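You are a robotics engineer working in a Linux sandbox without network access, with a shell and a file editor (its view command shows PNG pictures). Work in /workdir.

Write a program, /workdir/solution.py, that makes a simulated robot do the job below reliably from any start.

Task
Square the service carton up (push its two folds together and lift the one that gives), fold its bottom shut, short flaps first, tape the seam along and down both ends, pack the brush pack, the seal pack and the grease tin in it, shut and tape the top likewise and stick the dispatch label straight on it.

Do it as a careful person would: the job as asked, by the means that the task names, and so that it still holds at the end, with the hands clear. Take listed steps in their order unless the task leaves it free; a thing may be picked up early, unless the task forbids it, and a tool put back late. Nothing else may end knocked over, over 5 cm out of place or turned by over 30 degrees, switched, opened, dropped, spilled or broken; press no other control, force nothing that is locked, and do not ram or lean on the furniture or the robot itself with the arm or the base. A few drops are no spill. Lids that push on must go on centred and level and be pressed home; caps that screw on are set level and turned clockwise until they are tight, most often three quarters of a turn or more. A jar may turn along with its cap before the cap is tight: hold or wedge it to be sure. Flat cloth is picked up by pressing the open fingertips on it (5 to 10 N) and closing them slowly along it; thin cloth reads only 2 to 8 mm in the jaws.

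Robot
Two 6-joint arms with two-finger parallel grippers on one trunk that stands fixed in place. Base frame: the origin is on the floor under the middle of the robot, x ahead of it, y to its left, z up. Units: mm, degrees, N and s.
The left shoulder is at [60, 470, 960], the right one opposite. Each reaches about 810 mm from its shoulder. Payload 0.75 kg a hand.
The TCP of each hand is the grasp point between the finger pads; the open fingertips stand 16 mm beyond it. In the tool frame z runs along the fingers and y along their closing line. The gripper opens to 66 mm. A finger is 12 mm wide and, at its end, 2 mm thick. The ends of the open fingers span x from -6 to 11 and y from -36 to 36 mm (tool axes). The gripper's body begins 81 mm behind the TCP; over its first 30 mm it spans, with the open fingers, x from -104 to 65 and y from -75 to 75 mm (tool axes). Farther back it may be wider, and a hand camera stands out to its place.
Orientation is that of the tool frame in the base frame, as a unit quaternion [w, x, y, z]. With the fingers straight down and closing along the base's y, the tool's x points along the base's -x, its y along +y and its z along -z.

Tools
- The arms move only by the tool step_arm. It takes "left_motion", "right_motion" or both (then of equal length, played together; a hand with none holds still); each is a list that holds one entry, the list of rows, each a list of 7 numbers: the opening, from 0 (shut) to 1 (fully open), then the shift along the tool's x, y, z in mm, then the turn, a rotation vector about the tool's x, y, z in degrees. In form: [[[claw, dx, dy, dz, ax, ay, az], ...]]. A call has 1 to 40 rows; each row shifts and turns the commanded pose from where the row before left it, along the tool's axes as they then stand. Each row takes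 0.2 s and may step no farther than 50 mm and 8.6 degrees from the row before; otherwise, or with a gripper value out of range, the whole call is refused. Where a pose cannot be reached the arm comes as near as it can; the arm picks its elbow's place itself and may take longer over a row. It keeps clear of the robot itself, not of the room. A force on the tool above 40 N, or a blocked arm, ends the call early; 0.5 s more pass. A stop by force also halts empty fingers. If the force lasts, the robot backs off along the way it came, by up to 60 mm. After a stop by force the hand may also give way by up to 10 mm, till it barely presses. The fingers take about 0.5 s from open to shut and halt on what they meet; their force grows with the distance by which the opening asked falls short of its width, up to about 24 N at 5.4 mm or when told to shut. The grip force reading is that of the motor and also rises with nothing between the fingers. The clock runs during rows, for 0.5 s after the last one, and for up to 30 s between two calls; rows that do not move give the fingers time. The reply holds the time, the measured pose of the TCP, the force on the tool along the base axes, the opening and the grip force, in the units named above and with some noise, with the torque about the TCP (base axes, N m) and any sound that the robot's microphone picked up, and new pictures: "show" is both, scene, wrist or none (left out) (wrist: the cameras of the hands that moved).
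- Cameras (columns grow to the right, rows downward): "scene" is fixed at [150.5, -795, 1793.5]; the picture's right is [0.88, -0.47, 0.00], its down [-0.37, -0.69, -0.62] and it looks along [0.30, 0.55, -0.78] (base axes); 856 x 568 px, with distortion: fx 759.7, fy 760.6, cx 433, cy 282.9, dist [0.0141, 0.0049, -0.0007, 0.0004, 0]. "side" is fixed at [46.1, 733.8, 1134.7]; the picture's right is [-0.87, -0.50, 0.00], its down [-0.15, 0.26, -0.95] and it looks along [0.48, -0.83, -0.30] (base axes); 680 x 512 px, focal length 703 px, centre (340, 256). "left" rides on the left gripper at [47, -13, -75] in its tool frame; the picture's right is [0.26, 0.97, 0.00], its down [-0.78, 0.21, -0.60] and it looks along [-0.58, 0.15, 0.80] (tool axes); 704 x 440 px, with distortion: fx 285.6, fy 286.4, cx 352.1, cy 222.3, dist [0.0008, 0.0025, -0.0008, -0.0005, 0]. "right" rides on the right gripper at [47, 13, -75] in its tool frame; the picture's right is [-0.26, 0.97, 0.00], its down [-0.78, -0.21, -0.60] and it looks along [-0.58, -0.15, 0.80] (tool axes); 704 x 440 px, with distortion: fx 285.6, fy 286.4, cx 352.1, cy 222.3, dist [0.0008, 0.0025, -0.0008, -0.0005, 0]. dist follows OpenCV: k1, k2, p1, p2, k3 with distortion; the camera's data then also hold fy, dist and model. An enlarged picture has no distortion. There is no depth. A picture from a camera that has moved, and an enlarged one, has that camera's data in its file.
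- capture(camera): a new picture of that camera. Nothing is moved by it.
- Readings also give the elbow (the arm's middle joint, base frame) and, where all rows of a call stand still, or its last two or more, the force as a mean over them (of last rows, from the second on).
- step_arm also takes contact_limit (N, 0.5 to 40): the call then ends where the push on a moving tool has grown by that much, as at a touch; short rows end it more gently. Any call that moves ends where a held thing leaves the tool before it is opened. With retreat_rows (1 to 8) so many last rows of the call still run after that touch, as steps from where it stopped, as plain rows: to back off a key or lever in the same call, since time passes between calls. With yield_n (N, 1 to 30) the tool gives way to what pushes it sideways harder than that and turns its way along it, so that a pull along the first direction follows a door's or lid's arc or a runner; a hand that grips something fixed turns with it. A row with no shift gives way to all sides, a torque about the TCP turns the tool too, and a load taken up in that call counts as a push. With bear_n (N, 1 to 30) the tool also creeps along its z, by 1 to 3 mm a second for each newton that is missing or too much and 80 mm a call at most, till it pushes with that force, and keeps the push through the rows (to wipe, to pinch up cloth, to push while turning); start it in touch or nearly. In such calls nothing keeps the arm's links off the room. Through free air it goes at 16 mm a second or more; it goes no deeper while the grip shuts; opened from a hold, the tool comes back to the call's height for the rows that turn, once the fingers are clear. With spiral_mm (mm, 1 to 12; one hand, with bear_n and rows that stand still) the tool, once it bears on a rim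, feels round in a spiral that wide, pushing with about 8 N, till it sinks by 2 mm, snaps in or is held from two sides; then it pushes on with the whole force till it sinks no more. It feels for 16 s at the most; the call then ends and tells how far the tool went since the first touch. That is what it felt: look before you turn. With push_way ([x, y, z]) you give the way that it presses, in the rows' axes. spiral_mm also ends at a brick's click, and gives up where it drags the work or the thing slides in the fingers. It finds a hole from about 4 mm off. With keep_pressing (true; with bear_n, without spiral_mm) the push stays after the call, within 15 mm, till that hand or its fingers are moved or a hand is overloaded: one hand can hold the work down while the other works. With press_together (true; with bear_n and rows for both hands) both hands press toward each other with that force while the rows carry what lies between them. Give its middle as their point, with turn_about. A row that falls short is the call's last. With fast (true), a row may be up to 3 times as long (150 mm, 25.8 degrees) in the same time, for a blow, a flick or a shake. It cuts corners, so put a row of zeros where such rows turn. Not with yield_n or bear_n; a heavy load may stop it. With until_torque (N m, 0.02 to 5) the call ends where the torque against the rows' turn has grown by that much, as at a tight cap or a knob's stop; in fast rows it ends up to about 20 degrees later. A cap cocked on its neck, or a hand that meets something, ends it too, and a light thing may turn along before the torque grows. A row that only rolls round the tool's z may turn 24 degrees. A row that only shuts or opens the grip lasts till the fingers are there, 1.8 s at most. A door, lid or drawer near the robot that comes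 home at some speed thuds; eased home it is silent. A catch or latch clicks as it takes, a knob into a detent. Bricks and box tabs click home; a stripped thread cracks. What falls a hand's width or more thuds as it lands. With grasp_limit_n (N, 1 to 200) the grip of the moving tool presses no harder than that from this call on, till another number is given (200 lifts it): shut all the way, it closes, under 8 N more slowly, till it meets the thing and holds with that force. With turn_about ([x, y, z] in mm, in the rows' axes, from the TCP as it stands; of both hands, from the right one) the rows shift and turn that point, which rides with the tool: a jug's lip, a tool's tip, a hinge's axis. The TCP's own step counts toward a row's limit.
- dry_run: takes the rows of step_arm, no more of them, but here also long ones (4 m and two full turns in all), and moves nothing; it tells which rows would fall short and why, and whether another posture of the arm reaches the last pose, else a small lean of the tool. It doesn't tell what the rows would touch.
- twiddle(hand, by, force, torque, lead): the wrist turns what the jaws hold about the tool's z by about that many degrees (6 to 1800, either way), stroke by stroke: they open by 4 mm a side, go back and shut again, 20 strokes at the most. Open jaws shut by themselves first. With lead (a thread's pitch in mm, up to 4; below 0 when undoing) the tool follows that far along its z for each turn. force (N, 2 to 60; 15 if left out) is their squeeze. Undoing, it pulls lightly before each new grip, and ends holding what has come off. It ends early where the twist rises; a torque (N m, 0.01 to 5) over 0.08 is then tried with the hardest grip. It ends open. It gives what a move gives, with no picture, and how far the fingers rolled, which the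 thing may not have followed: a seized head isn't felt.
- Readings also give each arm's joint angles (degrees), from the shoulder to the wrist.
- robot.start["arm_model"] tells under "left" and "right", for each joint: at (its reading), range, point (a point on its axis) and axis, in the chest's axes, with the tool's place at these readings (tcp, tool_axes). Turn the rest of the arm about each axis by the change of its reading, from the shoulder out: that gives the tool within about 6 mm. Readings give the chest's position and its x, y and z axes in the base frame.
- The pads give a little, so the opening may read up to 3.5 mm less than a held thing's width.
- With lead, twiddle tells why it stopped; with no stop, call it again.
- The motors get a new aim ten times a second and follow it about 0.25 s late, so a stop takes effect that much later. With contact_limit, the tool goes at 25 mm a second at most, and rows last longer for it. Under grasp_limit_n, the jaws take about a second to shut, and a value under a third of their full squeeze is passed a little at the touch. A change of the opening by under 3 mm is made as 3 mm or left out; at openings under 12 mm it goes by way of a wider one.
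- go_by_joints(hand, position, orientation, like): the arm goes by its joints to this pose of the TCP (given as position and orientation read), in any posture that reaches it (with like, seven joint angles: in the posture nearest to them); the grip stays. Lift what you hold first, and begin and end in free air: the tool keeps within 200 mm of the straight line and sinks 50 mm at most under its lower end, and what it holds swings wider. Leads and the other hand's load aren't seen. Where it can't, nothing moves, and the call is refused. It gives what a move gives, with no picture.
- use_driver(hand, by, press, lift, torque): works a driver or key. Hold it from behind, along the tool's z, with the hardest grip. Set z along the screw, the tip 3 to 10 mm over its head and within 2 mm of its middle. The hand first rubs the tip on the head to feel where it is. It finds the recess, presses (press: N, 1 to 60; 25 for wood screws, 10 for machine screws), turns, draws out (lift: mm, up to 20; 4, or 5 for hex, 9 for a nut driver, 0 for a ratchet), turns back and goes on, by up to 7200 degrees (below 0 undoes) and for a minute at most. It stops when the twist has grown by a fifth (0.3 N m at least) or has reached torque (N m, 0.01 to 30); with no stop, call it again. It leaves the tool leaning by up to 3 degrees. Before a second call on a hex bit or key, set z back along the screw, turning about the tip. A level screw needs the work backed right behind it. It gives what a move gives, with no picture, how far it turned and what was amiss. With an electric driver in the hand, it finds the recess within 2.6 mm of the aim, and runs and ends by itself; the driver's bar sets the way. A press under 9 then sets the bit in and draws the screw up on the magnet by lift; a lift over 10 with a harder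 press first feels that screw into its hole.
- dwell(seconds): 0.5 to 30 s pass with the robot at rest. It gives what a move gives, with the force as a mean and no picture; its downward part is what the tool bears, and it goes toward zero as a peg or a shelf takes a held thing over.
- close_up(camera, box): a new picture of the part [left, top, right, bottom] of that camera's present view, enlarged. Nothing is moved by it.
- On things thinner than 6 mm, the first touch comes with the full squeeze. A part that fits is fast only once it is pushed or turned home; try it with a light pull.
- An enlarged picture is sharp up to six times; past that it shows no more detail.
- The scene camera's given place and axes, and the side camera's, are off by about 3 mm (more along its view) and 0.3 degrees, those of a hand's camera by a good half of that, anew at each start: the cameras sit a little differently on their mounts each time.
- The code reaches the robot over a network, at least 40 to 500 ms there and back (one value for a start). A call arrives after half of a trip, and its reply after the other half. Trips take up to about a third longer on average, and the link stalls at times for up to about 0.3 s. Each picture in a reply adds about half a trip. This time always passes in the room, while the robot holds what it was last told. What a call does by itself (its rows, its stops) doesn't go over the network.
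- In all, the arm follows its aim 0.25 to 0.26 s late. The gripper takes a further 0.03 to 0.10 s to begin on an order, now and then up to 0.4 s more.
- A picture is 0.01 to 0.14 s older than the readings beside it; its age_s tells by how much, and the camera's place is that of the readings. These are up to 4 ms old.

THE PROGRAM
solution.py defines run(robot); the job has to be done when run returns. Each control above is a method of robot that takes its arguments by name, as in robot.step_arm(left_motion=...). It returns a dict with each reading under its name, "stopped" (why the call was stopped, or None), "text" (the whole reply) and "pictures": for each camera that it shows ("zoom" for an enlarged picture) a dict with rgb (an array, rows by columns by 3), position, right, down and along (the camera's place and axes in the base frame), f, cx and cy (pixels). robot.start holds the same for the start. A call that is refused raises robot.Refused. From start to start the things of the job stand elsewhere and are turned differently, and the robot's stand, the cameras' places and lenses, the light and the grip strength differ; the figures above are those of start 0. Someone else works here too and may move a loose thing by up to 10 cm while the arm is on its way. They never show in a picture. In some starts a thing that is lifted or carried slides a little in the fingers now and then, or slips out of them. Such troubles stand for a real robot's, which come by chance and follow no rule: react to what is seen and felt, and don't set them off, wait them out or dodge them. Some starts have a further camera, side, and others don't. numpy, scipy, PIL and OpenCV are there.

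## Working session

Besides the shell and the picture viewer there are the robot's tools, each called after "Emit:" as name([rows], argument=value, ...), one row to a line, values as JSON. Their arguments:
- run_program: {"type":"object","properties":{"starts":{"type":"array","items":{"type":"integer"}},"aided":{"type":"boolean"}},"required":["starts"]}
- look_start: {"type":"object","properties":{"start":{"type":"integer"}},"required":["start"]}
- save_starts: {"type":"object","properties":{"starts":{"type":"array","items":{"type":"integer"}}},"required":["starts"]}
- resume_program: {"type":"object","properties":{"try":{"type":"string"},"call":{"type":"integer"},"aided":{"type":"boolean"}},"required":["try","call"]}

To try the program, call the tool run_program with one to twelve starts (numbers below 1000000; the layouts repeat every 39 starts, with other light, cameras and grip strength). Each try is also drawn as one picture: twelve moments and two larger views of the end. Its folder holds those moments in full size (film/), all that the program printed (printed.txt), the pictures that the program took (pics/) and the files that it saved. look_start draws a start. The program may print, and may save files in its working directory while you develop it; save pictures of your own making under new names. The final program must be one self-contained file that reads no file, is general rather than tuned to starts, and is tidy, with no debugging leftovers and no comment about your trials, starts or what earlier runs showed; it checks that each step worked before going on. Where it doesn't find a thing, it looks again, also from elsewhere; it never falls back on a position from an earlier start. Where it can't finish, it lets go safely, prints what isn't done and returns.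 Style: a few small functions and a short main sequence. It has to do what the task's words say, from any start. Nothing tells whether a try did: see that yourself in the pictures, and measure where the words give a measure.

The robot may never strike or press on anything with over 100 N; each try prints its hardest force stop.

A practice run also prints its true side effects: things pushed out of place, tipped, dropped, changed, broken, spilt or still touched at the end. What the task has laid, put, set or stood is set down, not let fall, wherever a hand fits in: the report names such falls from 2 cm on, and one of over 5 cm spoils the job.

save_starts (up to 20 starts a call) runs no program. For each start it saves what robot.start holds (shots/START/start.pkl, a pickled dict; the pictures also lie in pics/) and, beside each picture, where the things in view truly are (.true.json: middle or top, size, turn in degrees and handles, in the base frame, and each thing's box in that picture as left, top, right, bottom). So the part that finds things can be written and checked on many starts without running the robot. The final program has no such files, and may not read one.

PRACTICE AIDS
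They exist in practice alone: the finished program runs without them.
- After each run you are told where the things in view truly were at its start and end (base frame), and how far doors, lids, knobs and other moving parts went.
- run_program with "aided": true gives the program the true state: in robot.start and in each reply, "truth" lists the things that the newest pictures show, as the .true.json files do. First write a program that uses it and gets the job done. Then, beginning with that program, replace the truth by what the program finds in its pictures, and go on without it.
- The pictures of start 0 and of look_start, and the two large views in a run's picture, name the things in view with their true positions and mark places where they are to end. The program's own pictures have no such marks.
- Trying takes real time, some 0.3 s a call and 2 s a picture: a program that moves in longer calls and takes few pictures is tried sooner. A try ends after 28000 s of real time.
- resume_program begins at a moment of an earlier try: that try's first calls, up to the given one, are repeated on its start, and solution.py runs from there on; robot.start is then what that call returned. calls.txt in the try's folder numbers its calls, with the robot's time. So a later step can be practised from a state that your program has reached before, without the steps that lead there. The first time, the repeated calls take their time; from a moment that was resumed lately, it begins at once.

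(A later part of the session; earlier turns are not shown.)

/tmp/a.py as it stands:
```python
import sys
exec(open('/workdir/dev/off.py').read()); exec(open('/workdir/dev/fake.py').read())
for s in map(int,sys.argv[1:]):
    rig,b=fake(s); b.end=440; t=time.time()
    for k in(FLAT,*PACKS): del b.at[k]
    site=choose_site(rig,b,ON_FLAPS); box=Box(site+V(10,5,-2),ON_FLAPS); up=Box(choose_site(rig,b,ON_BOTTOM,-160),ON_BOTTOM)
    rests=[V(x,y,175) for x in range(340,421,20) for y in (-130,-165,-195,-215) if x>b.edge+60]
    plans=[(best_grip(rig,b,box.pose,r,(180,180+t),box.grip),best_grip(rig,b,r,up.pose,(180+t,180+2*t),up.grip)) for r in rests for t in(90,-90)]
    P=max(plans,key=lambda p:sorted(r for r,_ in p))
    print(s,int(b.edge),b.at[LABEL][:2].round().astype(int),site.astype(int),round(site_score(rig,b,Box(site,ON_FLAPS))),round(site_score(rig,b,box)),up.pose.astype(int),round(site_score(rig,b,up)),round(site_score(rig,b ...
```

```bash
cd /workdir && ls && wc -l src/*.py && cat mk.sh && cat cfg.txt && cat d.sh
```

```text
__pycache__
bak
bak_0135
bak_0300
bak_0510
bak_0620
bak_0850
cfg.txt
d.sh
dev
g.sh
l.sh
ls_true.py
m.sh
mk.sh
pics
r.sh
runs
s.sh
shots
solution.py
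src
start0
  136 src/a_kin.py
   88 src/b_cam.py
   92 src/c_fit.py
  252 src/d_rig.py
  128 src/e_things.py
  134 src/f_survey.py
  104 src/g_carton.py
   83 src/h_site.py
  108 src/i_packs.py
  218 src/j_square.py
  100 src/k_close.py
  165 src/k_tape.py
   64 src/l_turn.py
   73 src/m_fill.py
   83 src/n_label.py
   54 src/y_main.py
   11 src/z_run.py
 1893 total
#!/bin/bash
# mk.sh a b..: src/*.py + dev/dbg.py + dev/a.py ... -> solution.py
cd /workdir; cat src/[a-y]_*.py dev/dbg.py $(for f in "$@"; do echo dev/$f.py; done) > solution.py; python3 -m py_compile solution.py
dict()
#!/bin/bash
# d.sh starts..: offline dry pipeline on two cores; prints only lines with remarks
cd /workdir; echo "$@" | tr ' ' '\n' | xargs -P2 -n3 python3 dev/dry.py 2>&1 | sort -n | sed -E 's/ (stand|flip)\((1[0-9]|2[0-9])\)//g; s/ [0-9]+s$//' | cut -c1-230 | awk 'NF>1{print} NF==1{o=o" "$1} END{print "ok"o}'
```

```bash
cd /workdir && cat src/h_site.py src/i_packs.py
```

```text
# ---------------------------------------------------------------- poses at the upright carton

ROLLER, GRIP = V(141.5, -50.5, 0), V(-36, -17.5, -8)       # in the tape gun's own axes
HOLD = rot(Y * -37) @ DOWN                                  # the hand's axes in those of the gun


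def gun_axes(box, lean):
    return rot(box.l * -lean) @ np.stack([-Z, -box.u, -box.l], 1)


def gun_pose(box, s, z, lean, hold=HOLD, grip=GRIP):
    """Hand pose that has the gun's roller over the seam at s, z, with the handle leant toward the robot."""
    G = gun_axes(box, lean)
    return box.at(s, 0, z) + G @ (grip - ROLLER), G @ hold


def gun_turn(arm, box, count, hold=HOLD, grip=GRIP):
    """Joint angles that turn the gun about its roller, over the near edge, into the other posture of the wrist."""
    ends = [arm.solve(*gun_pose(box, 108, 44, lean, hold, grip), lean > 0) for lean in (0, near_lean(box) - 10)]
    return [arm.bring(q, box.at(108, 0, 44), hold.T @ (ROLLER - grip)) for q in np.linspace(*ends, count)]


def holding(box, turn=-35, force=0, tilt=43, u=19, l=29, z=0):
    """The open left hand on the shut long flaps, its far finger at u, l; as it stands, one finger is on each flap."""
    R = tool(aim(box.heading - 180 + turn, tilt), x=-Z)
    return *tip(box.at(u, l, z + 7), R, 34), -force * Z


def aside(box, force=0, z=0):
    """The left hand on the left long flap alone, out of the tape gun's way."""
    return holding(box, -80, force, 45, -20, 62, z)


def backing(box, away=0):
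    """The open left hand against the carton's left wall."""
    return holding(box, -90, 0, 60 if box.height == ON_FLAPS else 45, -34, 82 + away, away - 25)


def squeezing(pose, roll, grip, lift=0, away=0, force=0):
    """Both open hands on the carton's long sides; it stands upright at roll 0, and on its top flaps at 180.

    Only the ends of the finger pads hold on card, so the hands stay nearly square to the sides."""
    M, (c, s) = rot(Z * pose[2]) @ rot(Y * roll), cs(roll)
    middle = V(*pose[:2], TABLE + 111 * abs(s) + max(54 * c, -126 * c) + lift) + M @ grip
    up = M[:, 2] * np.sign(grip[2])
    return [(*tip(middle + (79 + away) * out, tool(-out - .14 * up, x=-up)), -force * out) for out in (-M[:, 1], M[:, 1])]


def squeezing_room(rig, bench, pose, roll, grip, *kinds):
    """Least room, in degrees and millimetres, that the arms have in this hold."""
    rooms = []
    for arm, (p, R, _) in zip(rig.arms.values(), squeezing(pose, roll, grip, away=8)):
        wrist = p - 200 * R[:, 2] - SHOULDER[arm.side]
        hand = hand_points(p, R, 66)
        rooms += [slack(arm.solve(p, R, True)), (norm(wrist[:2]) - 160) / 3, bench.gap(hand, *kinds), slab_gap(hand) - 28]
    return min(rooms)


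def site_score(rig, bench, box):
    """How much room the arms have, in degrees and millimetres, to shut, tape and turn the carton at this place."""
    near, far = gun_pose(box, 112, -36, near_lean(box)), gun_pose(box, -136, 26, 0)
    joints = [rig.left.solve(*holding(box)[:2]), rig.left.solve(*aside(box)[:2]), rig.right.solve(*near, True),
              rig.right.solve(*gun_pose(box, 100, 13, -3), False)]
    gun = box.at(-140, 0, -40) + (GUN.faces.reshape(-1, 3) - 29 * Z - ROLLER) @ gun_axes(box, 0).T
    lever = norm((far[0] - SHOULDER["right"])[:2])      # the shoulder cannot bear the gun much beyond 600 mm
    return min(*map(ease, joints), *map(slack, gun_turn(rig.right, box, 5)), (606 - lever) / 3,
               rig.right.spare(*far) + 3, rig.left.spare(*holding(box)[:2]),
               *((rig.left.spare(*pose[:2]) - 6) / 2 for pose in (aside(box), backing(box))),
               bench.gap(np.r_[patch(box.pose, 220, 150), gun]) - 8, bench.gap(hand_points(*near)) + 10,
               max(squeezing_room(rig, bench, box.pose, box.roll, box.grip + off * X) for off in (-50, 0, 50)),
               box.pose[0] - bench.edge - 80)


def near_lean(box):
    return 76 if box.height == ON_FLAPS else 69


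def choose_site(rig, bench, height, leftmost=-130):
    """The best place and heading for the upright carton."""
    poses = itertools.product(range(330, 421, 10), range(leftmost, -221, -15), (163, 169))
    return max((Box(pose, height) for pose in poses), key=lambda box: site_score(rig, bench, box)).pose


# ---------------------------------------------------------------- moving the packs

def grasp(kind, pose, turn, tilt, roll=0, off=0):
    """Hand pose that takes a pack across its width, with the fingers leaning toward its bearing plus turn."""
    ahead = az(pose[2] + turn)
    R = rot(ahead * roll) @ tool(aim(pose[2] + turn, tilt), x=-ahead)
    return tip(V(*pose[:2], TABLE + kind.blocks[0][4] - 15) + off * ahead, R)


def opening(kind):
    return min(66, kind.blocks[0][1] + 19)


def grasp_room(bench, arm, kind, pose, how, also=()):
    """Free room round the hand in this grasp, up to 12 mm; negative if it hits something or is out of reach."""
    p, R = grasp(kind, pose, *how)
    if not (arm.reaches(p, R) and arm.reaches(p + 70 * Z, R)):
        return -99
    points = hand_points(p, R, opening(kind))
    points = np.r_[points, points - 40 * R[:, 2]]
    return min(12, bench.gap(points) - 4, bench.gap(points, set(PACKS) - {kind}) + 4, *(distance(points, *a) - 4 for a in also))


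def grasps(bench, arm, kind, also=()):
    """The ways for this arm to take a pack, as (worth, (turn, tilt, roll)): the roomy and upright ones first."""
    ways = itertools.product(range(0, 360, 20 if kind is TIN else 180), (0, 15, -15, 30, -30, 42), (0, 8, -8, 16, -16))
    return sorted(((grasp_room(bench, arm, kind, bench.at[kind], how, also) - abs(how[1]) / 15 - abs(how[2]) / 3, how)
                   for how in ways), reverse=True)


def take(rig, bench, arm, kind, how):
    """Pick a pack up by a grasp chosen just before."""
    arm.opening = opening(kind)
    p, R = grasp(kind, bench.at[kind], *how)
    rig.hover(arm, p - 40 * R[:, 2] + 30 * Z, R)
    bench.confirm(rig, kind, arm)
    rig.go(80, **{arm.side: [(p - 40 * R[:, 2], R), (p - 22 * R[:, 2], R)]})
    rig.go(40, **{arm.side: (p, R)})
    rig.grip(arm, 0, 10)
    if abs(arm.width - kind.blocks[0][1]) > 9:
        raise Failed(f"the {kind.name} is not in the hand")
    arm.taken_at = arm.q
    rig.go(80, **{arm.side: (p + 50 * Z, R)})


def set_down(rig, arm, goal, height=TABLE + 135):
    """Carry what the hand holds to a place on the table, given by the joint angles there, and leave it there."""
    way = arm.ascent(goal, height)[::-1]
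    rig.rise(arm, height)
    rig.swing(arm, way[0], 150)
    rig.trace(arm, way[:-2], 100)
    rig.trace(arm, way[-2:], 30)
    rig.release(arm, 22)
    rig.rise(arm)


def put_back(rig, arm):
    set_down(rig, arm, arm.taken_at, HOVER + 110)


def spots(bench, worth):
    """Places on the left half of the table, the best first."""
    grid = itertools.product(np.arange(bench.edge + 42, 620, 20), np.arange(-50, bench.end - 50, 20), range(0, 180, 30))
    return sorted((V(*spot) for spot in grid), key=worth, reverse=True)


def free_spot(bench, arm, kind, how, worth, fits, also):
    """The pose of most worth that fits, and in which this grasp can set the pack down."""
    for spot in spots(bench, worth):
        if bench.gap(patch(spot, *kind.blocks[0][:2]), set(bench.at) - {kind}) > 16 and fits(spot):
            for pose in (spot, spot + 180 * Z):
                if grasp_room(bench, arm, kind, pose, how, also) > 8:
                    return pose
    return None


def shift_pack(rig, bench, kind, worth, fits=lambda spot: True):
    """Put a pack on the free spot of most worth that fits; tells whether there was one."""
    also = bench.box.room() if bench.box else ()
    arm = max(rig.arms.values(), key=lambda a: grasps(bench, a, kind, also)[0][0] + 6 * (a is rig.left))
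    rig.park(rig.arms[OTHER[arm.side]])
    bench.locate(rig, kind, arm)
    ways = grasps(bench, arm, kind, also)
    for room, how in ways[:12]:
        pose = free_spot(bench, arm, kind, how, worth, fits, also) if room > max(ways[0][0] - 8, -20) else None
        if pose is not None:
            take(rig, bench, arm, kind, how)
            p, R = grasp(kind, pose, *how)
            set_down(rig, arm, arm.solve(p + Z, R))
            bench.at[kind] = pose
            return True
    return False


def off_to_the_left(pose):
    return min(pose[1], 260) - abs(pose[0] - 380) / 2


def clear_away(rig, bench, points, margin):
    """Shift the packs that lie near these points off to the left."""
    for _ in range(8):
        kinds = bench.in_the_way(points, margin)
        if not kinds:
            return
        attempt(rig, bench, shift_pack, max(kinds, key=lambda k: grasps(bench, rig.left, k)[0][0]), off_to_the_left)
    raise Failed("the packs are still in the way")
```

```bash
cd /workdir && cat src/y_main.py src/z_run.py src/l_turn.py src/m_fill.py
```

```text
# ---------------------------------------------------------------- the job

def back_off(rig, arm):
    if arm.taken_at is not None and arm.width > 15:
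        put_back(rig, arm)
    else:
        rig.release(arm, 15)
        rig.move(40, **{arm.side: (arm.p - 12 * arm.R[:, 2] + 8 * Z, arm.R)})


def let_go(rig):
    """Put back what the hands hold, ease their grip and take them up, clear of everything."""
    for arm, step in itertools.product((rig.right, rig.left), (back_off, Rig.rise)):
        for _ in range(4):
            arm.push = 0 * Z
            arm.anchor()
            try:
                step(rig, arm)
                break
            except Failed as trouble:
                print(f"{trouble} while letting go")


def attempt(rig, bench, step, *arguments):
    """Do a step; if it fails, let go, look at the carton, and begin it again."""
    for _ in range(3):
        try:
            return step(rig, bench, *arguments)
        except Failed as trouble:
            print(f"{trouble}; trying again")
            let_go(rig)
            if bench.box:
                look_at_box(rig, bench, rig.left, rig.right)
            elif step is stand_up:
                look_at_tube(rig, bench)
    return step(rig, bench, *arguments)


JOB = [("squaring the carton up", square_up),
       ("standing it up", stand_up),
       ("folding the bottom's short flaps", fold_shorts),
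       ("folding the bottom's long flaps", fold_longs),
       ("taping the bottom", tape_seam),
       ("turning the carton over", turn_over),
       ("opening the top wide", spread_longs),
       ("packing the brush pack", pack, BRUSH),
       ("packing the seal pack", pack, SEAL),
       ("packing the grease tin", pack, TIN),
       ("folding the top's short flaps", fold_shorts),
       ("folding the top's long flaps", fold_longs),
       ("taping the top", tape_seam),
       ("sticking the label on", stick_label)]


def run(robot):
    rig, to_do = Rig(robot), list(JOB)
    try:
        bench = survey(rig)
        while to_do:
            attempt(rig, bench, *to_do[0][1:])
            to_do.pop(0)
        print("The carton is packed, taped and labelled.")
    except Failed as trouble:
        let_go(rig)
        print(f"Stopped: {trouble}. Not done: {', '.join(step[0] for step in to_do)}.")
# ---------------------------------------------------------------- turning over and opening the top

def carry(rig, start, goal, rolls, grip):
    """Take the carton between the open hands, and set it down at the goal, rolled from one angle to the other."""
    def hands(k, *how):
        return squeezing(start + k * (goal - start), rolls[0] + k * (rolls[1] - rolls[0]), grip, *how)

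    def both(*poses):
        return dict(zip(rig.arms, map(list, zip(*poses))))

    for arm, pose in zip(rig.arms.values(), hands(0, 30, 25)):
        arm.opening = 66
        rig.hover(arm, *pose[:2], True)
    rig.go(40, 30, **both(hands(0, 0, 15), hands(0), hands(0, 0, 0, 15)))
    rig.go(80, 30, **both(*[hands(k, 30, 0, 15) for k in np.linspace(0, 1, 10)]))
    stopped = rig.move(30, **both(hands(1, 0, 0, 15)))      # if it has sagged in the hands, it meets the table early
    lift = rig.right.p[2] - hands(1)[1][0][2] if stopped else 0
    rig.move(40, 30, **both(hands(1, lift), hands(1, lift, 15), hands(1, 30, 25)))


def best_grip(rig, bench, start, goal, rolls, grip):
    """The room that the hands have for carry if they shift their grip along the carton, and its arguments."""
    grips = [grip + off * X for off in (0, -25, 25, -50, 50)]
    rooms = [min(13 - abs(g[0]) / 7, *(squeezing_room(rig, bench, *hold, g, bench.at) for hold in zip((start, goal), rolls)))
             for g in grips]
    swept = np.r_[patch((start + goal) / 2, 270, 160, 30), patch(goal, 230, 160)]
    return min(max(rooms), bench.gap(swept, bench.at)), (start, goal, rolls, grips[np.argmax(rooms)])


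def recentre(rig, bench):
    """Carry the carton back if it has slid to where the arms have too little room."""
    box = bench.box
    score = site_score(rig, bench, box)
    if score < 3:
        site = choose_site(rig, bench, box.height)
        room, how = best_grip(rig, bench, box.pose, site, [box.roll] * 2, box.grip)
        if room > -3 and site_score(rig, bench, Box(site, box.height)) > score + 3:
            carry(rig, *how)
            bench.box = Box(site, box.height, box.shear, box.flaps.values())
            look_at_box(rig, bench, rig.left, rig.right)


def quarter_turns(rig, bench):
    """The arguments of carry that lay the carton on one end, and those that stand it on its bottom from there."""
    box, upright = bench.box, Box(choose_site(rig, bench, ON_BOTTOM, -160), ON_BOTTOM)     # leaves room to hand packs on
    rests = [V(x, y, 175) for x in range(340, 421, 20) for y in (-130, -165, -195, -215) if x > bench.edge + 60]
    plans = [(best_grip(rig, bench, box.pose, rest, (180, 180 + turn), box.grip),
              best_grip(rig, bench, rest, upright.pose, (180 + turn, 180 + 2 * turn), upright.grip))
             for rest in rests for turn in (90, -90)]
    return [how for _, how in max(plans, key=lambda plan: sorted(room for room, _ in plan))]


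def turn_over(rig, bench):
    """Stand the carton on its bottom, in two quarter turns."""
    if bench.box and bench.box.height == ON_FLAPS:
        first, bench.second_turn = quarter_turns(rig, bench)
        carry(rig, *first)
        bench.box = None
    if not bench.box:
        carry(rig, *bench.second_turn)
        bench.box = Box(bench.second_turn[1], ON_BOTTOM)
    look_at_box(rig, bench, rig.left, rig.right)


# ---------------------------------------------------------------- packing

LEAN = 23                                   # the hand fits into the carton only when it leans
BERTH = {BRUSH: (1, 10), SEAL: (-1, 6), TIN: (0, 0)}        # which end it goes to, and the grip from the pack's middle


def spread_longs(rig, bench):
    """Bend both long flaps outward at once, to make room for the hand."""
    def both(speed, *goals):
        rig.go(speed, touching=True, **{side: [on_edge(box, side, *goal) for goal in goals] for side in rig.arms})

    box = bench.box
    start = min(0, max(box.flaps["left"], box.flaps["right"]))
    for side, arm in rig.arms.items():
        arm.opening = 40
        rig.hover(arm, *on_edge(box, side, start, 0, 18)[:2])
    both(35, (start,), *[(a, 11) for a in np.linspace(start, -46, 8)])
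    rig.call("dwell", seconds=5)
    both(50, (-35,), (-24,), (-24, 0, 30))
    if look_at_box(rig, bench, rig.left, rig.right, left=-26, right=-26).flaps["right"] > -14:
        raise Failed("the long flaps do not stay spread")


def packing_grasp(rig, bench, kind, pose):
    """The room that the right hand has to take a pack at this pose with the lean that it needs, and how it does."""
    ways = [(turn, LEAN, 0, BERTH[kind][1]) for turn in range(0, 360, 20 if kind is TIN else 180)]
    return max((grasp_room(bench, rig.right, kind, pose, how, bench.box.room()) - abs(wrap(pose[2] + how[0] - 70)) / 40, how)
               for how in ways)


def hand_on(rig, bench, kind):
    """Bring a pack within reach of the right hand; if there is no room for it there, shift the others away first."""
    def handy(pose):
        return -norm(pose[:2] - SHOULDER["right"][:2]) - abs(pose[2] - 70) / 2

    def fits(pose):
        return packing_grasp(rig, bench, kind, pose)[0] > 7

    others = sorted(set(PACKS) & set(bench.at) - {kind}, key=lambda k: bench.at[k][1])
    while not fits(bench.at[kind]) and not shift_pack(rig, bench, kind, handy, fits):
        if not others:
            raise Failed(f"there is no way to hand the {kind.name} on")
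        shift_pack(rig, bench, others.pop(0), off_to_the_left)


def put_in(rig, bench, kind):
    """Set a pack on the carton's floor; to get to an end, the hand has to lean that way too."""
    def pose(k, z):
        p, R = grasp(kind, V(*box.at(57 * end * k, 35 - off)[:2], bearing(box.l)), 0, LEAN, 20 * end, off)
        return p + (z + (16 if end else 5)) * Z, R

    (end, off), right, box = BERTH[kind], rig.right, bench.box
    rig.park(rig.left)
    room, how = packing_grasp(rig, bench, kind, bench.locate(rig, kind, right))
    if room < 0:
        raise Failed(f"the {kind.name} has got out of reach")
    take(rig, bench, right, kind, how)
    rig.hover(right, *pose(.6, 190))
    rig.go(80, right=[pose(.6, 50), pose(1, 20)])
    rig.go(30, right=pose(1, 0))
    rig.release(right, 12)
    rig.go(60, right=[pose(.85, 25), pose(.6, 50), pose(.6, 190)])


def pack(rig, bench, kind):
    if not bench.box.shows(kind):
        attempt(rig, bench, hand_on, kind)
        put_in(rig, bench, kind)
        if not look_at_box(rig, bench, rig.right).shows(kind):
            raise Failed(f"the {kind.name} is not in the carton")
    del bench.at[kind]
```

```bash
cd /workdir && cat src/f_survey.py src/g_carton.py src/k_close.py
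```

```text
LOOKS = {   # camera place, point of the table that it looks at, roll
    "left": [((330, 330, 1110), (480, 260), 0), ((370, 200, 1100), (440, 100), 70), ((260, 120, 1040), (720, -100), 80),
             ((350, 60, 1090), (560, -120), 0), ((300, 20, 1120), (380, -80), -60), ((400, 130, 1060), (680, -60), -80),
             ((250, 230, 1090), (640, 20), -30), ((330, 200, 1030), (560, 60), 20)],
    "right": [((330, -560, 1110), (500, -560), 0), ((400, -420, 1100), (460, -400), -70),
              ((260, -330, 1040), (720, -150), -80), ((380, -150, 1090), (560, -50), 0), ((300, -80, 1120), (380, -50), 60),
              ((400, -260, 1060), (680, -100), 80), ((250, -400, 1090), (640, -200), 30), ((330, -220, 1030), (560, -120), -20)]}


def look_around(rig, shift):
    """Pictures of the whole table from both hands, which also serve to calibrate the arms."""
    rig.park(rig.left, rig.right)
    views = [rig.overview()]
    for side, arm in rig.arms.items():
        for place, target, roll in LOOKS[side]:
            rig.swing(arm, arm.solve(*eye(V(*place) - shift * X, V(*target, TABLE), roll + shift / 2)))
            views.append(rig.view(arm))
        rig.park(arm)
    errors = calibrate(views)
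    for name in list(errors):
        errors[name + " wood"] = wood_tone([v.correct(errors) for v in views if v.name == name])
    rig.set_errors(errors)
    return [v.correct(rig.errors) for v in views]


def view_from_above(rig, arm, point, side=0):
    """A picture of a place from a hand that stays raised beside it; side turns the stand about the place."""
    out, height = unit((SHOULDER[arm.side] - point) * V(1, 1, 0)), max(1120, point[2] + 260)
    stands = (eye(V(*(point + back * rot(Z * side * k) @ out)[:2], height), point, roll)
              for k in (1, .7, .4, 0) for back in (*range(130, 500, 20), 60, 1) for roll in (0, 40, -40, 80, -80))
    arm.opening = 66
    rig.swing(arm, next((arm.solve(*pose) for pose in stands if arm.reaches(*pose, False, 8)), arm.q))
    return rig.view(arm)


def views_of(rig, arms, point, size, sides=(0,)):
    """Pictures of a place from these hands and from the fixed camera, which the right arm makes way for."""
    for arm in arms:
        rig.rise(arm)
    views = [view_from_above(rig, rig.right, point, side) for side in sides if rig.right in arms]
    rig.park(rig.right)
    views += [rig.overview(point, size)]
    return views + [view_from_above(rig, rig.left, point, side) for side in sides if rig.left in arms]


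def hand_points(p, R, width=0):
    """Points on the outside of a hand: fingers, rail, the two cameras and the motor."""
    w = width / 2
    parts = [((-6, 10), (w + 2,), (-16,)), ((-10, 13), (w + 9,), (0,)), ((-14, 16), (w + 16,), (15,)),
             ((-24, 25), (w + 30,), (50,)), ((-28, 25), (0, 40, 75), (65, 95)), ((-104, -65), (22,), (90, 130)),
             ((65,), (30,), (65, 90)), ((-25, 25), (25,), (150, 200))]
    points = [(x, s * y, -b) for part in parts for x, y, b in itertools.product(*part) for s in (1, -1)]
    return p + np.array(points) @ R.T


def distance(points, pose, blocks):
    """Least distance from the points to the blocks (length, width, x, y, height) of a thing at that pose."""
    own, b = (points - V(*pose[:2], TABLE)) @ rot(Z * pose[2]), np.array(blocks, float)
    out = np.dstack([np.abs(own[:, None, :2] - b[:, 2:4]) - b[:, :2] / 2, own[:, None, 2] - b[:, 4]])
    return (np.linalg.norm(np.maximum(out, 0), axis=2) + np.minimum(out.max(2), 0)).min()


def slab_gap(points):
    return distance(points, (0, 0, 0), [(360, 1300, 0, 0, 93)])


def patch(pose, length, width, z=5):
    """Points that cover an oblong on the table."""
    grid = itertools.product(np.linspace(-.5, .5, int(length / 25) + 2), np.linspace(-.5, .5, int(width / 25) + 2))
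    return placed(np.array([(length * i, width * j, z) for i, j in grid]), pose)


def seek(kind, views, point, span):
    """Find a thing near a point; a pack may be hidden by the carton in all views but one."""
    singles = [[v] for v in views[::-1] if v.name != "scene" and kind in PACKS]
    poses = (kind.find(some, point[:2] - span, point[:2] + span) for some in (views, *singles))
    return next((pose for pose in poses if pose is not None), None)


class Bench:
    """Where the things lie on the table. The carton is first among them, then a lying tube, then an upright box."""

    REGIONS = {GUN: ((250, -900), (750, -330)), LEAFLET: ((570, -450), (900, 0)), FLAT: ((220, -550), (750, 0))}

    def __init__(self, views):
        (self.edge, self.end), self.at = table_corner(views), {}
        self.tube = self.box = self.second_turn = None
        for kind in (GUN, LEAFLET, FLAT, LABEL, *PACKS):
            self.at[kind] = kind.find(views, *self.REGIONS.get(kind, ((200, -300), (750, 500))))
            if self.at[kind] is None:
                raise Failed(f"the {kind.name} is not to be seen")
        self.gun_home, self.gun_in_use = self.at[GUN], False

    def locate(self, rig, kind, *arms):
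        """Look at a thing again, since it may have been moved; if it does not show, look from other sides too."""
        point, views = V(*self.at[kind][:2], TABLE + kind.height), []
        for side, span in ((0, 125), (50, 200), (-50, 350)):
            helpers = [arm for arm in rig.arms.values() if arm not in arms and side and kind in PACKS]
            views += views_of(rig, (*arms, *helpers), point, 2 * span + 250, (side,))
            rig.park(*helpers)
            pose = seek(kind, views, point, span)
            if pose is not None:
                self.at[kind] = pose
                return pose
        raise Failed(f"the {kind.name} is not to be seen")

    def confirm(self, rig, kind, arm):
        """With the hand just before a thing, make sure that it has not been moved while the arm was on its way."""
        was, pose, opening = self.at[kind][:2], (arm.p, arm.R, arm.q[4] < 0), arm.opening
        now = seek(kind, [rig.view(arm), rig.overview(V(*was, TABLE), 550)], was, 125)
        if now is None or norm(now[:2] - was) > 15:
            if norm(self.locate(rig, kind, arm)[:2] - was) > 9:
                raise Failed(f"the {kind.name} has been moved")
            arm.opening = opening
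            rig.hover(arm, *pose)

    def gap(self, points, kinds=(GUN, LEAFLET, LABEL)):
        """Least distance from the points to these things and to the robot's own slab."""
        return min([slab_gap(points)] + [distance(points, self.at[k], k.blocks) for k in kinds if k in self.at])

    def in_the_way(self, points, margin):
        return {k for k in PACKS if k in self.at and distance(points, self.at[k], k.blocks) < margin}


def survey(rig):
    """Find everything; if something does not show, look again from other places."""
    for shift in (0, 30):
        try:
            return Bench(look_around(rig, shift))
        except Failed as trouble:
            print(f"{trouble}; looking again")
    return Bench(look_around(rig, 60))


# ---------------------------------------------------------------- the carton

ON_FLAPS, ON_BOTTOM = 177, 105      # height of the upper creases, with the lower flaps open or shut
FLAPS = "near", "left", "far", "right"


def carton_faces(shear, upper, lower):
    """Walls and flaps about the carton's middle: x along the seam, z along the tube. Flaps at None are left out."""
    side = az(shear) * 75
    corners = [110 * X + side, 110 * X - side, -110 * X - side, -110 * X + side]
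    faces = []
    for i, a in enumerate(corners):
        along, half = corners[(i + 1) % 4] - a, 51 if i % 2 else 47
        faces.append(sheet(a - half * Z, along, 2 * half * Z))
        for up, angle in ((Z, upper[i]), (-Z, lower[i])):
            if angle is not None:
                c, s = cs(angle)
                slit = unit(along) * (2 if i % 2 else 4)
                faces.append(sheet(a + half * up + slit, along - 2 * slit, 75 * (c * up + s * np.cross(unit(along), Z))))
    return np.array(faces)


class Box:
    """The upright carton. u runs along its seam toward the robot, l across it to the left, z up from the creases."""

    def __init__(self, pose, height, shear=90, flaps=(0, 0, 0, 0), views=()):
        self.pose, self.height, self.shear, self.flaps = V(*pose), height, shear, dict(zip(FLAPS, flaps))
        self.u, self.heading, self.views = az(pose[2]), pose[2], views
        self.l = np.cross(self.u, Z)
        self.roll, self.grip = (180, -34 * Z) if height == ON_FLAPS else (0, 34 * Z)      # see squeezing

    def at(self, u=0, l=0, z=0):
        return V(*self.pose[:2], TABLE + self.height + z) + u * self.u + l * self.l

    def crease(self, flap):
        """Middle of a flap's crease, and the level direction in which the flap shuts."""
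        side = rot(Z * self.shear) @ self.u
        return {"near": (self.at(108.5, 0, -4), np.cross(side, -Z)), "far": (self.at(-108.5, 0, -4), np.cross(side, Z)),
                "left": (self.at() - 73.5 * side, -self.l), "right": (self.at() + 73.5 * side, self.l)}[flap]

    def model(self, x):
        """x: place, heading, shear and the four flaps' angles."""
        covered = min(self.flaps["left"], self.flaps["right"]) > 60
        upper = [None if covered and i % 2 == 0 else a for i, a in enumerate(x[4:])]
        faces = carton_faces(x[3], upper, [0 if self.height == ON_FLAPS else None] * 4)
        return outlined(placed(faces + (self.height - 51) * Z, x))

    def shows(self, kind):
        """Whether a pack's colour shows on the carton's floor in the views that the carton was measured in."""
        like, P = top_view([v for v in self.views if v.name != "scene"], TABLE + kind.height, kind.likeness, self.at(), 140)
        inside = (np.abs((P - self.at()) @ np.stack([self.u, self.l], 1)) < (105, 70)).all(2)
        return 16 * like[inside].sum() > 400

    def taped(self):
        """Whether the tape's amber shows all along the seam in those views."""
        P = np.array([[self.at(u, l, 4) for l in (-10, -5, 5, 10)] for u in range(-90, 91, 15)])
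        warm = [np.median((colours(v, P) - v.wood) @ (X - Y), 1) for v in self.views]
        return (np.nan_to_num(warm).max(0) > .18).all()

    def bent(self, **flaps):
        return Box(self.pose, self.height, self.shear, {**self.flaps, **flaps}.values())

    def room(self):
        return [(self.pose, [(232, 216, 0, 0, 180)])]

    def state(self):
        return V(*self.pose, self.shear, *self.flaps.values())


def lying(x):
    """Edges and faces of the open tube on its long wall; x: middle of that wall, its bearing, the walls' angle."""
    c, s = cs(x[3])
    faces = carton_faces(x[3], [0] * 4, [0] * 4) @ np.array([X, Z, -Y]) + V(75 * c, 0, 75 * s + 2)
    return outlined(placed(faces, x))


def search(views, model, guess, spread, good=.68):
    """Fit a model near the guess; if little of it is seen there, try all round."""
    best = fit_edges(views, model, guess, spread)
    for radius, count, turns in ((30, 3, (-16, 0, 16)), (80, 9, (0,))):
        if best[1] < good:
            shifts = [np.pad(radius * az(a) + turn * Z, (0, len(guess) - 3))
                      for a in np.linspace(0, 360, count, False) for turn in turns]
            best = max([best] + [fit_edges(views, model, guess + s, spread) for s in shifts], key=lambda fit: fit[1])
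    return best


def look_at_box(rig, bench, *arms, **bent):
    """Measure the upright carton anew; bent names flaps that should have come to a new angle, if all went well."""
    box, hoped, views = bench.box, bench.box.bent(**bent), []
    spread = 12, 12, 4, 4 if box.height == ON_FLAPS else .3, 8, 8, 8, 8
    for sides in ((0,) if len(arms) > 1 else (-75, 0), (45, -40)):
        views += views_of(rig, arms, box.at(0, 0, -20), 480, sides)
        x, share = search(views, hoped.model, hoped.state(), spread)
        change = (hoped.state() - box.state())[4:]
        for k in np.linspace(0, 1, int(np.ceil(np.abs(change).max() / 27)), False):      # they may have come only part way
            less = Box(x[:3], box.height, x[3], box.state()[4:] + k * change)
            x, share = max((x, share), fit_edges(views, less.model, less.state(), spread), key=lambda fit: fit[1])
        if share > .5:
            bench.box = Box(x[:3], box.height, x[3], x[4:], views)
            return bench.box
    raise Failed("the carton is not to be seen upright")


# ---------------------------------------------------------------- folding

def fold_short(rig, box, flap):
    """Bend a short flap far past shut and hold it there, so that it stays nearly shut.

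    The light carton slides away from any push that is not steep, so the finger's back first bears on the flap's edge."""
    crease, inward = box.crease(flap)

    def pose(h, z, upright=0, force=0):
        R = rot(np.cross(Z, inward) * 42 * (1 - upright)) @ tool(aim(bearing(box.l), 19 * upright), x=-box.l)
        return *tip(crease + h * inward + z * Z + 20 * box.l, R), -force * Z

    path = [(-18, 80), (-12, 71, 0, 3), (-6, 67, 0, 6), (0, 63, 0, 7), (15, 51, 0, 7), (30, 35, 0, 8), (44, 15, 0, 9),
            (45, 7, .5, 9), (44, 2, 1, 9), (41, -12, 1, 8), (34, -25, 1, 7)]
    path = [goal for goal in path if goal[0] > 75 * cs(box.flaps[flap])[1] - 40] or path[-5:]
    rig.right.opening = 0
    rig.hover(rig.right, *pose(path[0][0], path[0][1] + 25)[:2])
    rig.go(40, 25, right=[pose(*goal) for goal in path])
    rig.call("dwell", seconds=30)
    rig.go(70, touching=True, right=[pose(42, 0, 1), pose(42, 90, 1)])


def fold_shorts(rig, bench):
    rig.park(rig.left)
    for flap in ("far", "near") * 3:
        if bench.box.flaps[flap] < 69:
            fold_short(rig, bench.box, flap)
            look_at_box(rig, bench, rig.right, **{flap: 75})
    if min(bench.box.flaps["far"], bench.box.flaps["near"]) < 66:
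        raise Failed("the short flaps do not stay folded")


def wedge(box, z, force=0):
    """The open right hand between the edges of the short flaps."""
    return *tip(box.at(0, -38, z), tool(aim(bearing(box.l), 5), x=box.l)), -force * Z


def on_edge(box, flap, angle, force=0, up=0):
    """A hand that reaches in from the side and lies on a long flap's edge, so that it pushes steeply."""
    crease, inward = box.crease(flap)
    c, s = cs(angle)
    along = (65 if flap == "left" else 0) - (crease - box.at()) @ box.u
    place = crease + along * box.u + (75 * s + 16) * inward + (75 * c + 3 * s + 4 + up) * Z
    return *tip(place, tool(aim(bearing(inward), 72), x=-Z)), -force * Z


def crease_long(rig, box, flap):
    """Bend a long flap so far that it stays half shut.

    For the left flap, the right hand holds the short ones down; for the right flap, the left hand backs the carton."""
    arm, start = rig.arms[flap], box.flaps[flap]

    def arc(*angles):
        rig.go(35, touching=True, **{flap: [on_edge(box, flap, a, 11) for a in np.linspace(*angles, 7)]})

    arm.opening = 40
    rig.hover(arm, *on_edge(box, flap, start, 0, 18)[:2])
    if flap == "left":
        rig.right.opening = 66
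        rig.hover(rig.right, *wedge(box, 40)[:2])
        rig.go(35, right=[wedge(box, -5), wedge(box, -26, 8)])
    else:
        rig.left.opening = 66
        rig.hover(rig.left, *backing(box, 15)[:2])
        rig.go(35, left=backing(box))
    rig.go(35, **{flap: on_edge(box, flap, start)})
    arc(start, 42)
    if flap == "left":
        rig.go(60, touching=True, right=[(*wedge(box, -20), 40), wedge(box, 130)])
    arc(42, 83)
    rig.call("dwell", seconds=15)
    rig.go(60, touching=True, **{flap: [on_edge(box, flap, a) for a in (70, 57, 45)] + [on_edge(box, flap, 45, 0, 40)]})


def press_longs(rig, box):
    """Press both long flaps shut with the right hand, and hand them over to the left one."""
    def both(angle, force=0, up=0):
        c, s = cs(angle)
        return *tip(box.at(-72, 0, 52 * c + 3 + up), tool(-Z, x=box.u)), -force * Z, 2 * (73.5 - 52 * s) - 3

    rig.right.opening = 66
    rig.hover(rig.right, *both(48, 0, 25)[:2])
    rig.go(30, right=[both(a, a / 5) for a in (48, 58, 68, 78, 90)])
    rig.left.opening = 66
    rig.hover(rig.left, *holding(box, z=15)[:2])
    rig.go(30, left=[holding(box), holding(box, force=20)])
    rig.go(80, right=[both(90), both(90, 0, 30)])
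    rig.rise(rig.right)


def fold_longs(rig, bench):
    """Crease the long flaps over the short ones."""
    for flap in ("left", "right"):
        if bench.box.flaps[flap] < 36:
            recentre(rig, bench)
            crease_long(rig, bench.box, flap)
            if look_at_box(rig, bench, rig.left, rig.right, near=87, far=87, **{flap: 50}).flaps[flap] < 36:
                raise Failed(f"the {flap} flap does not stay folded")
```

```bash
cd /workdir && cat dev/ed.py | head -30; cat /tmp/a.py; echo ----; cat /tmp/b.py; grep -n "choose_site" -r src; grep -n "163\|157" bak_0850/h_site.py
```

```text
def sub(f,a,b,n=1):
    f='/workdir/src/'+f+'.py'; s=open(f).read(); assert s.count(a)>=1,(f,a); open(f,'w').write(s.replace(a,b) if n==0 else s.replace(a,b,n))
def cut(f,a,b,new):
    """replace from a up to (not including) b; b=None: to the end"""
    f='/workdir/src/'+f+'.py'; s=open(f).read(); i=s.index(a); j=len(s) if b is None else s.index(b,i+1); open(f,'w').write(s[:i]+new+s[j:])
import sys
exec(open('/workdir/dev/off.py').read()); exec(open('/workdir/dev/fake.py').read())
for s in map(int,sys.argv[1:]):
    rig,b=fake(s); b.end=440; t=time.time()
    for k in(FLAT,*PACKS): del b.at[k]
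    site=choose_site(rig,b,ON_FLAPS); box=Box(site+V(10,5,-2),ON_FLAPS); up=Box(choose_site(rig,b,ON_BOTTOM,-160),ON_BOTTOM)
    rests=[V(x,y,175) for x in range(340,421,20) for y in (-130,-165,-195,-215) if x>b.edge+60]
    plans=[(best_grip(rig,b,box.pose,r,(180,180+t),box.grip),best_grip(rig,b,r,up.pose,(180+t,180+2*t),up.grip)) for r in rests for t in(90,-90)]
    P=max(plans,key=lambda p:sorted(r for r,_ in p))
    print(s,int(b.edge),b.at[LABEL][:2].round().astype(int),site.astype(int),round(site_score(rig,b,Box(site,ON_FLAPS))),round(site_score(rig,b,box)),up.pose.astype(int),round(site_score(rig,b,up)),round(site_score(rig,b,Box(up.pose+V(18,0,1),ON_BOTTOM))),'rest',P[0][1][1][:2].astype(int),P[0][1][2][1],[(round(r),int(h[3][0])) for r,h in P],f'{time.time()-t:.0f}s')
----
exec(open('/workdir/dev/off.py').read()); exec(open('/workdir/dev/fake.py').read())
rig,b=fake(19); b.end=440; del b.at[FLAT]; b.box=Box((340,-216,169),ON_BOTTOM); b.at[BRUSH]=V(377,-91,-32); b.at[SEAL]=V(374,271,30); b.at[TIN]=V(334,331,0)
print(BRUSH.blocks,SEAL.blocks,TIN.blocks,LABEL.blocks)
for a in rig.arms.values(): print([(round(r),h) for r,h in grasps(b,a,BRUSH,b.box.room())[:4]],[(round(r),h) for r,h in grasps(b,a,BRUSH)[:2]])
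for x in(330,350):
  for h in(ON_FLAPS,ON_BOTTOM):
    box=Box((x,-175,169),h); print(x,h,slab_gap(hand_points(*gun_pose(box,112,-36,near_lean(box)))).round(),slab_gap(hand_points(*gun_pose(box,142,-36,near_lean(box)))).round())
src/l_turn.py:35:        site = choose_site(rig, bench, box.height)
src/l_turn.py:45:    box, upright = bench.box, Box(choose_site(rig, bench, ON_BOTTOM, -160), ON_BOTTOM)     # leaves room to hand packs on
src/j_square.py:163:        folds = make_room(rig, bench, choose_site(rig, bench, ON_FLAPS))
src/j_square.py:201:    site = choose_site(rig, bench, ON_FLAPS) - V(16, 12, -4)        # it swings out as it is set down, and drifts while folded
src/h_site.py:78:def choose_site(rig, bench, height, leftmost=-130):
```

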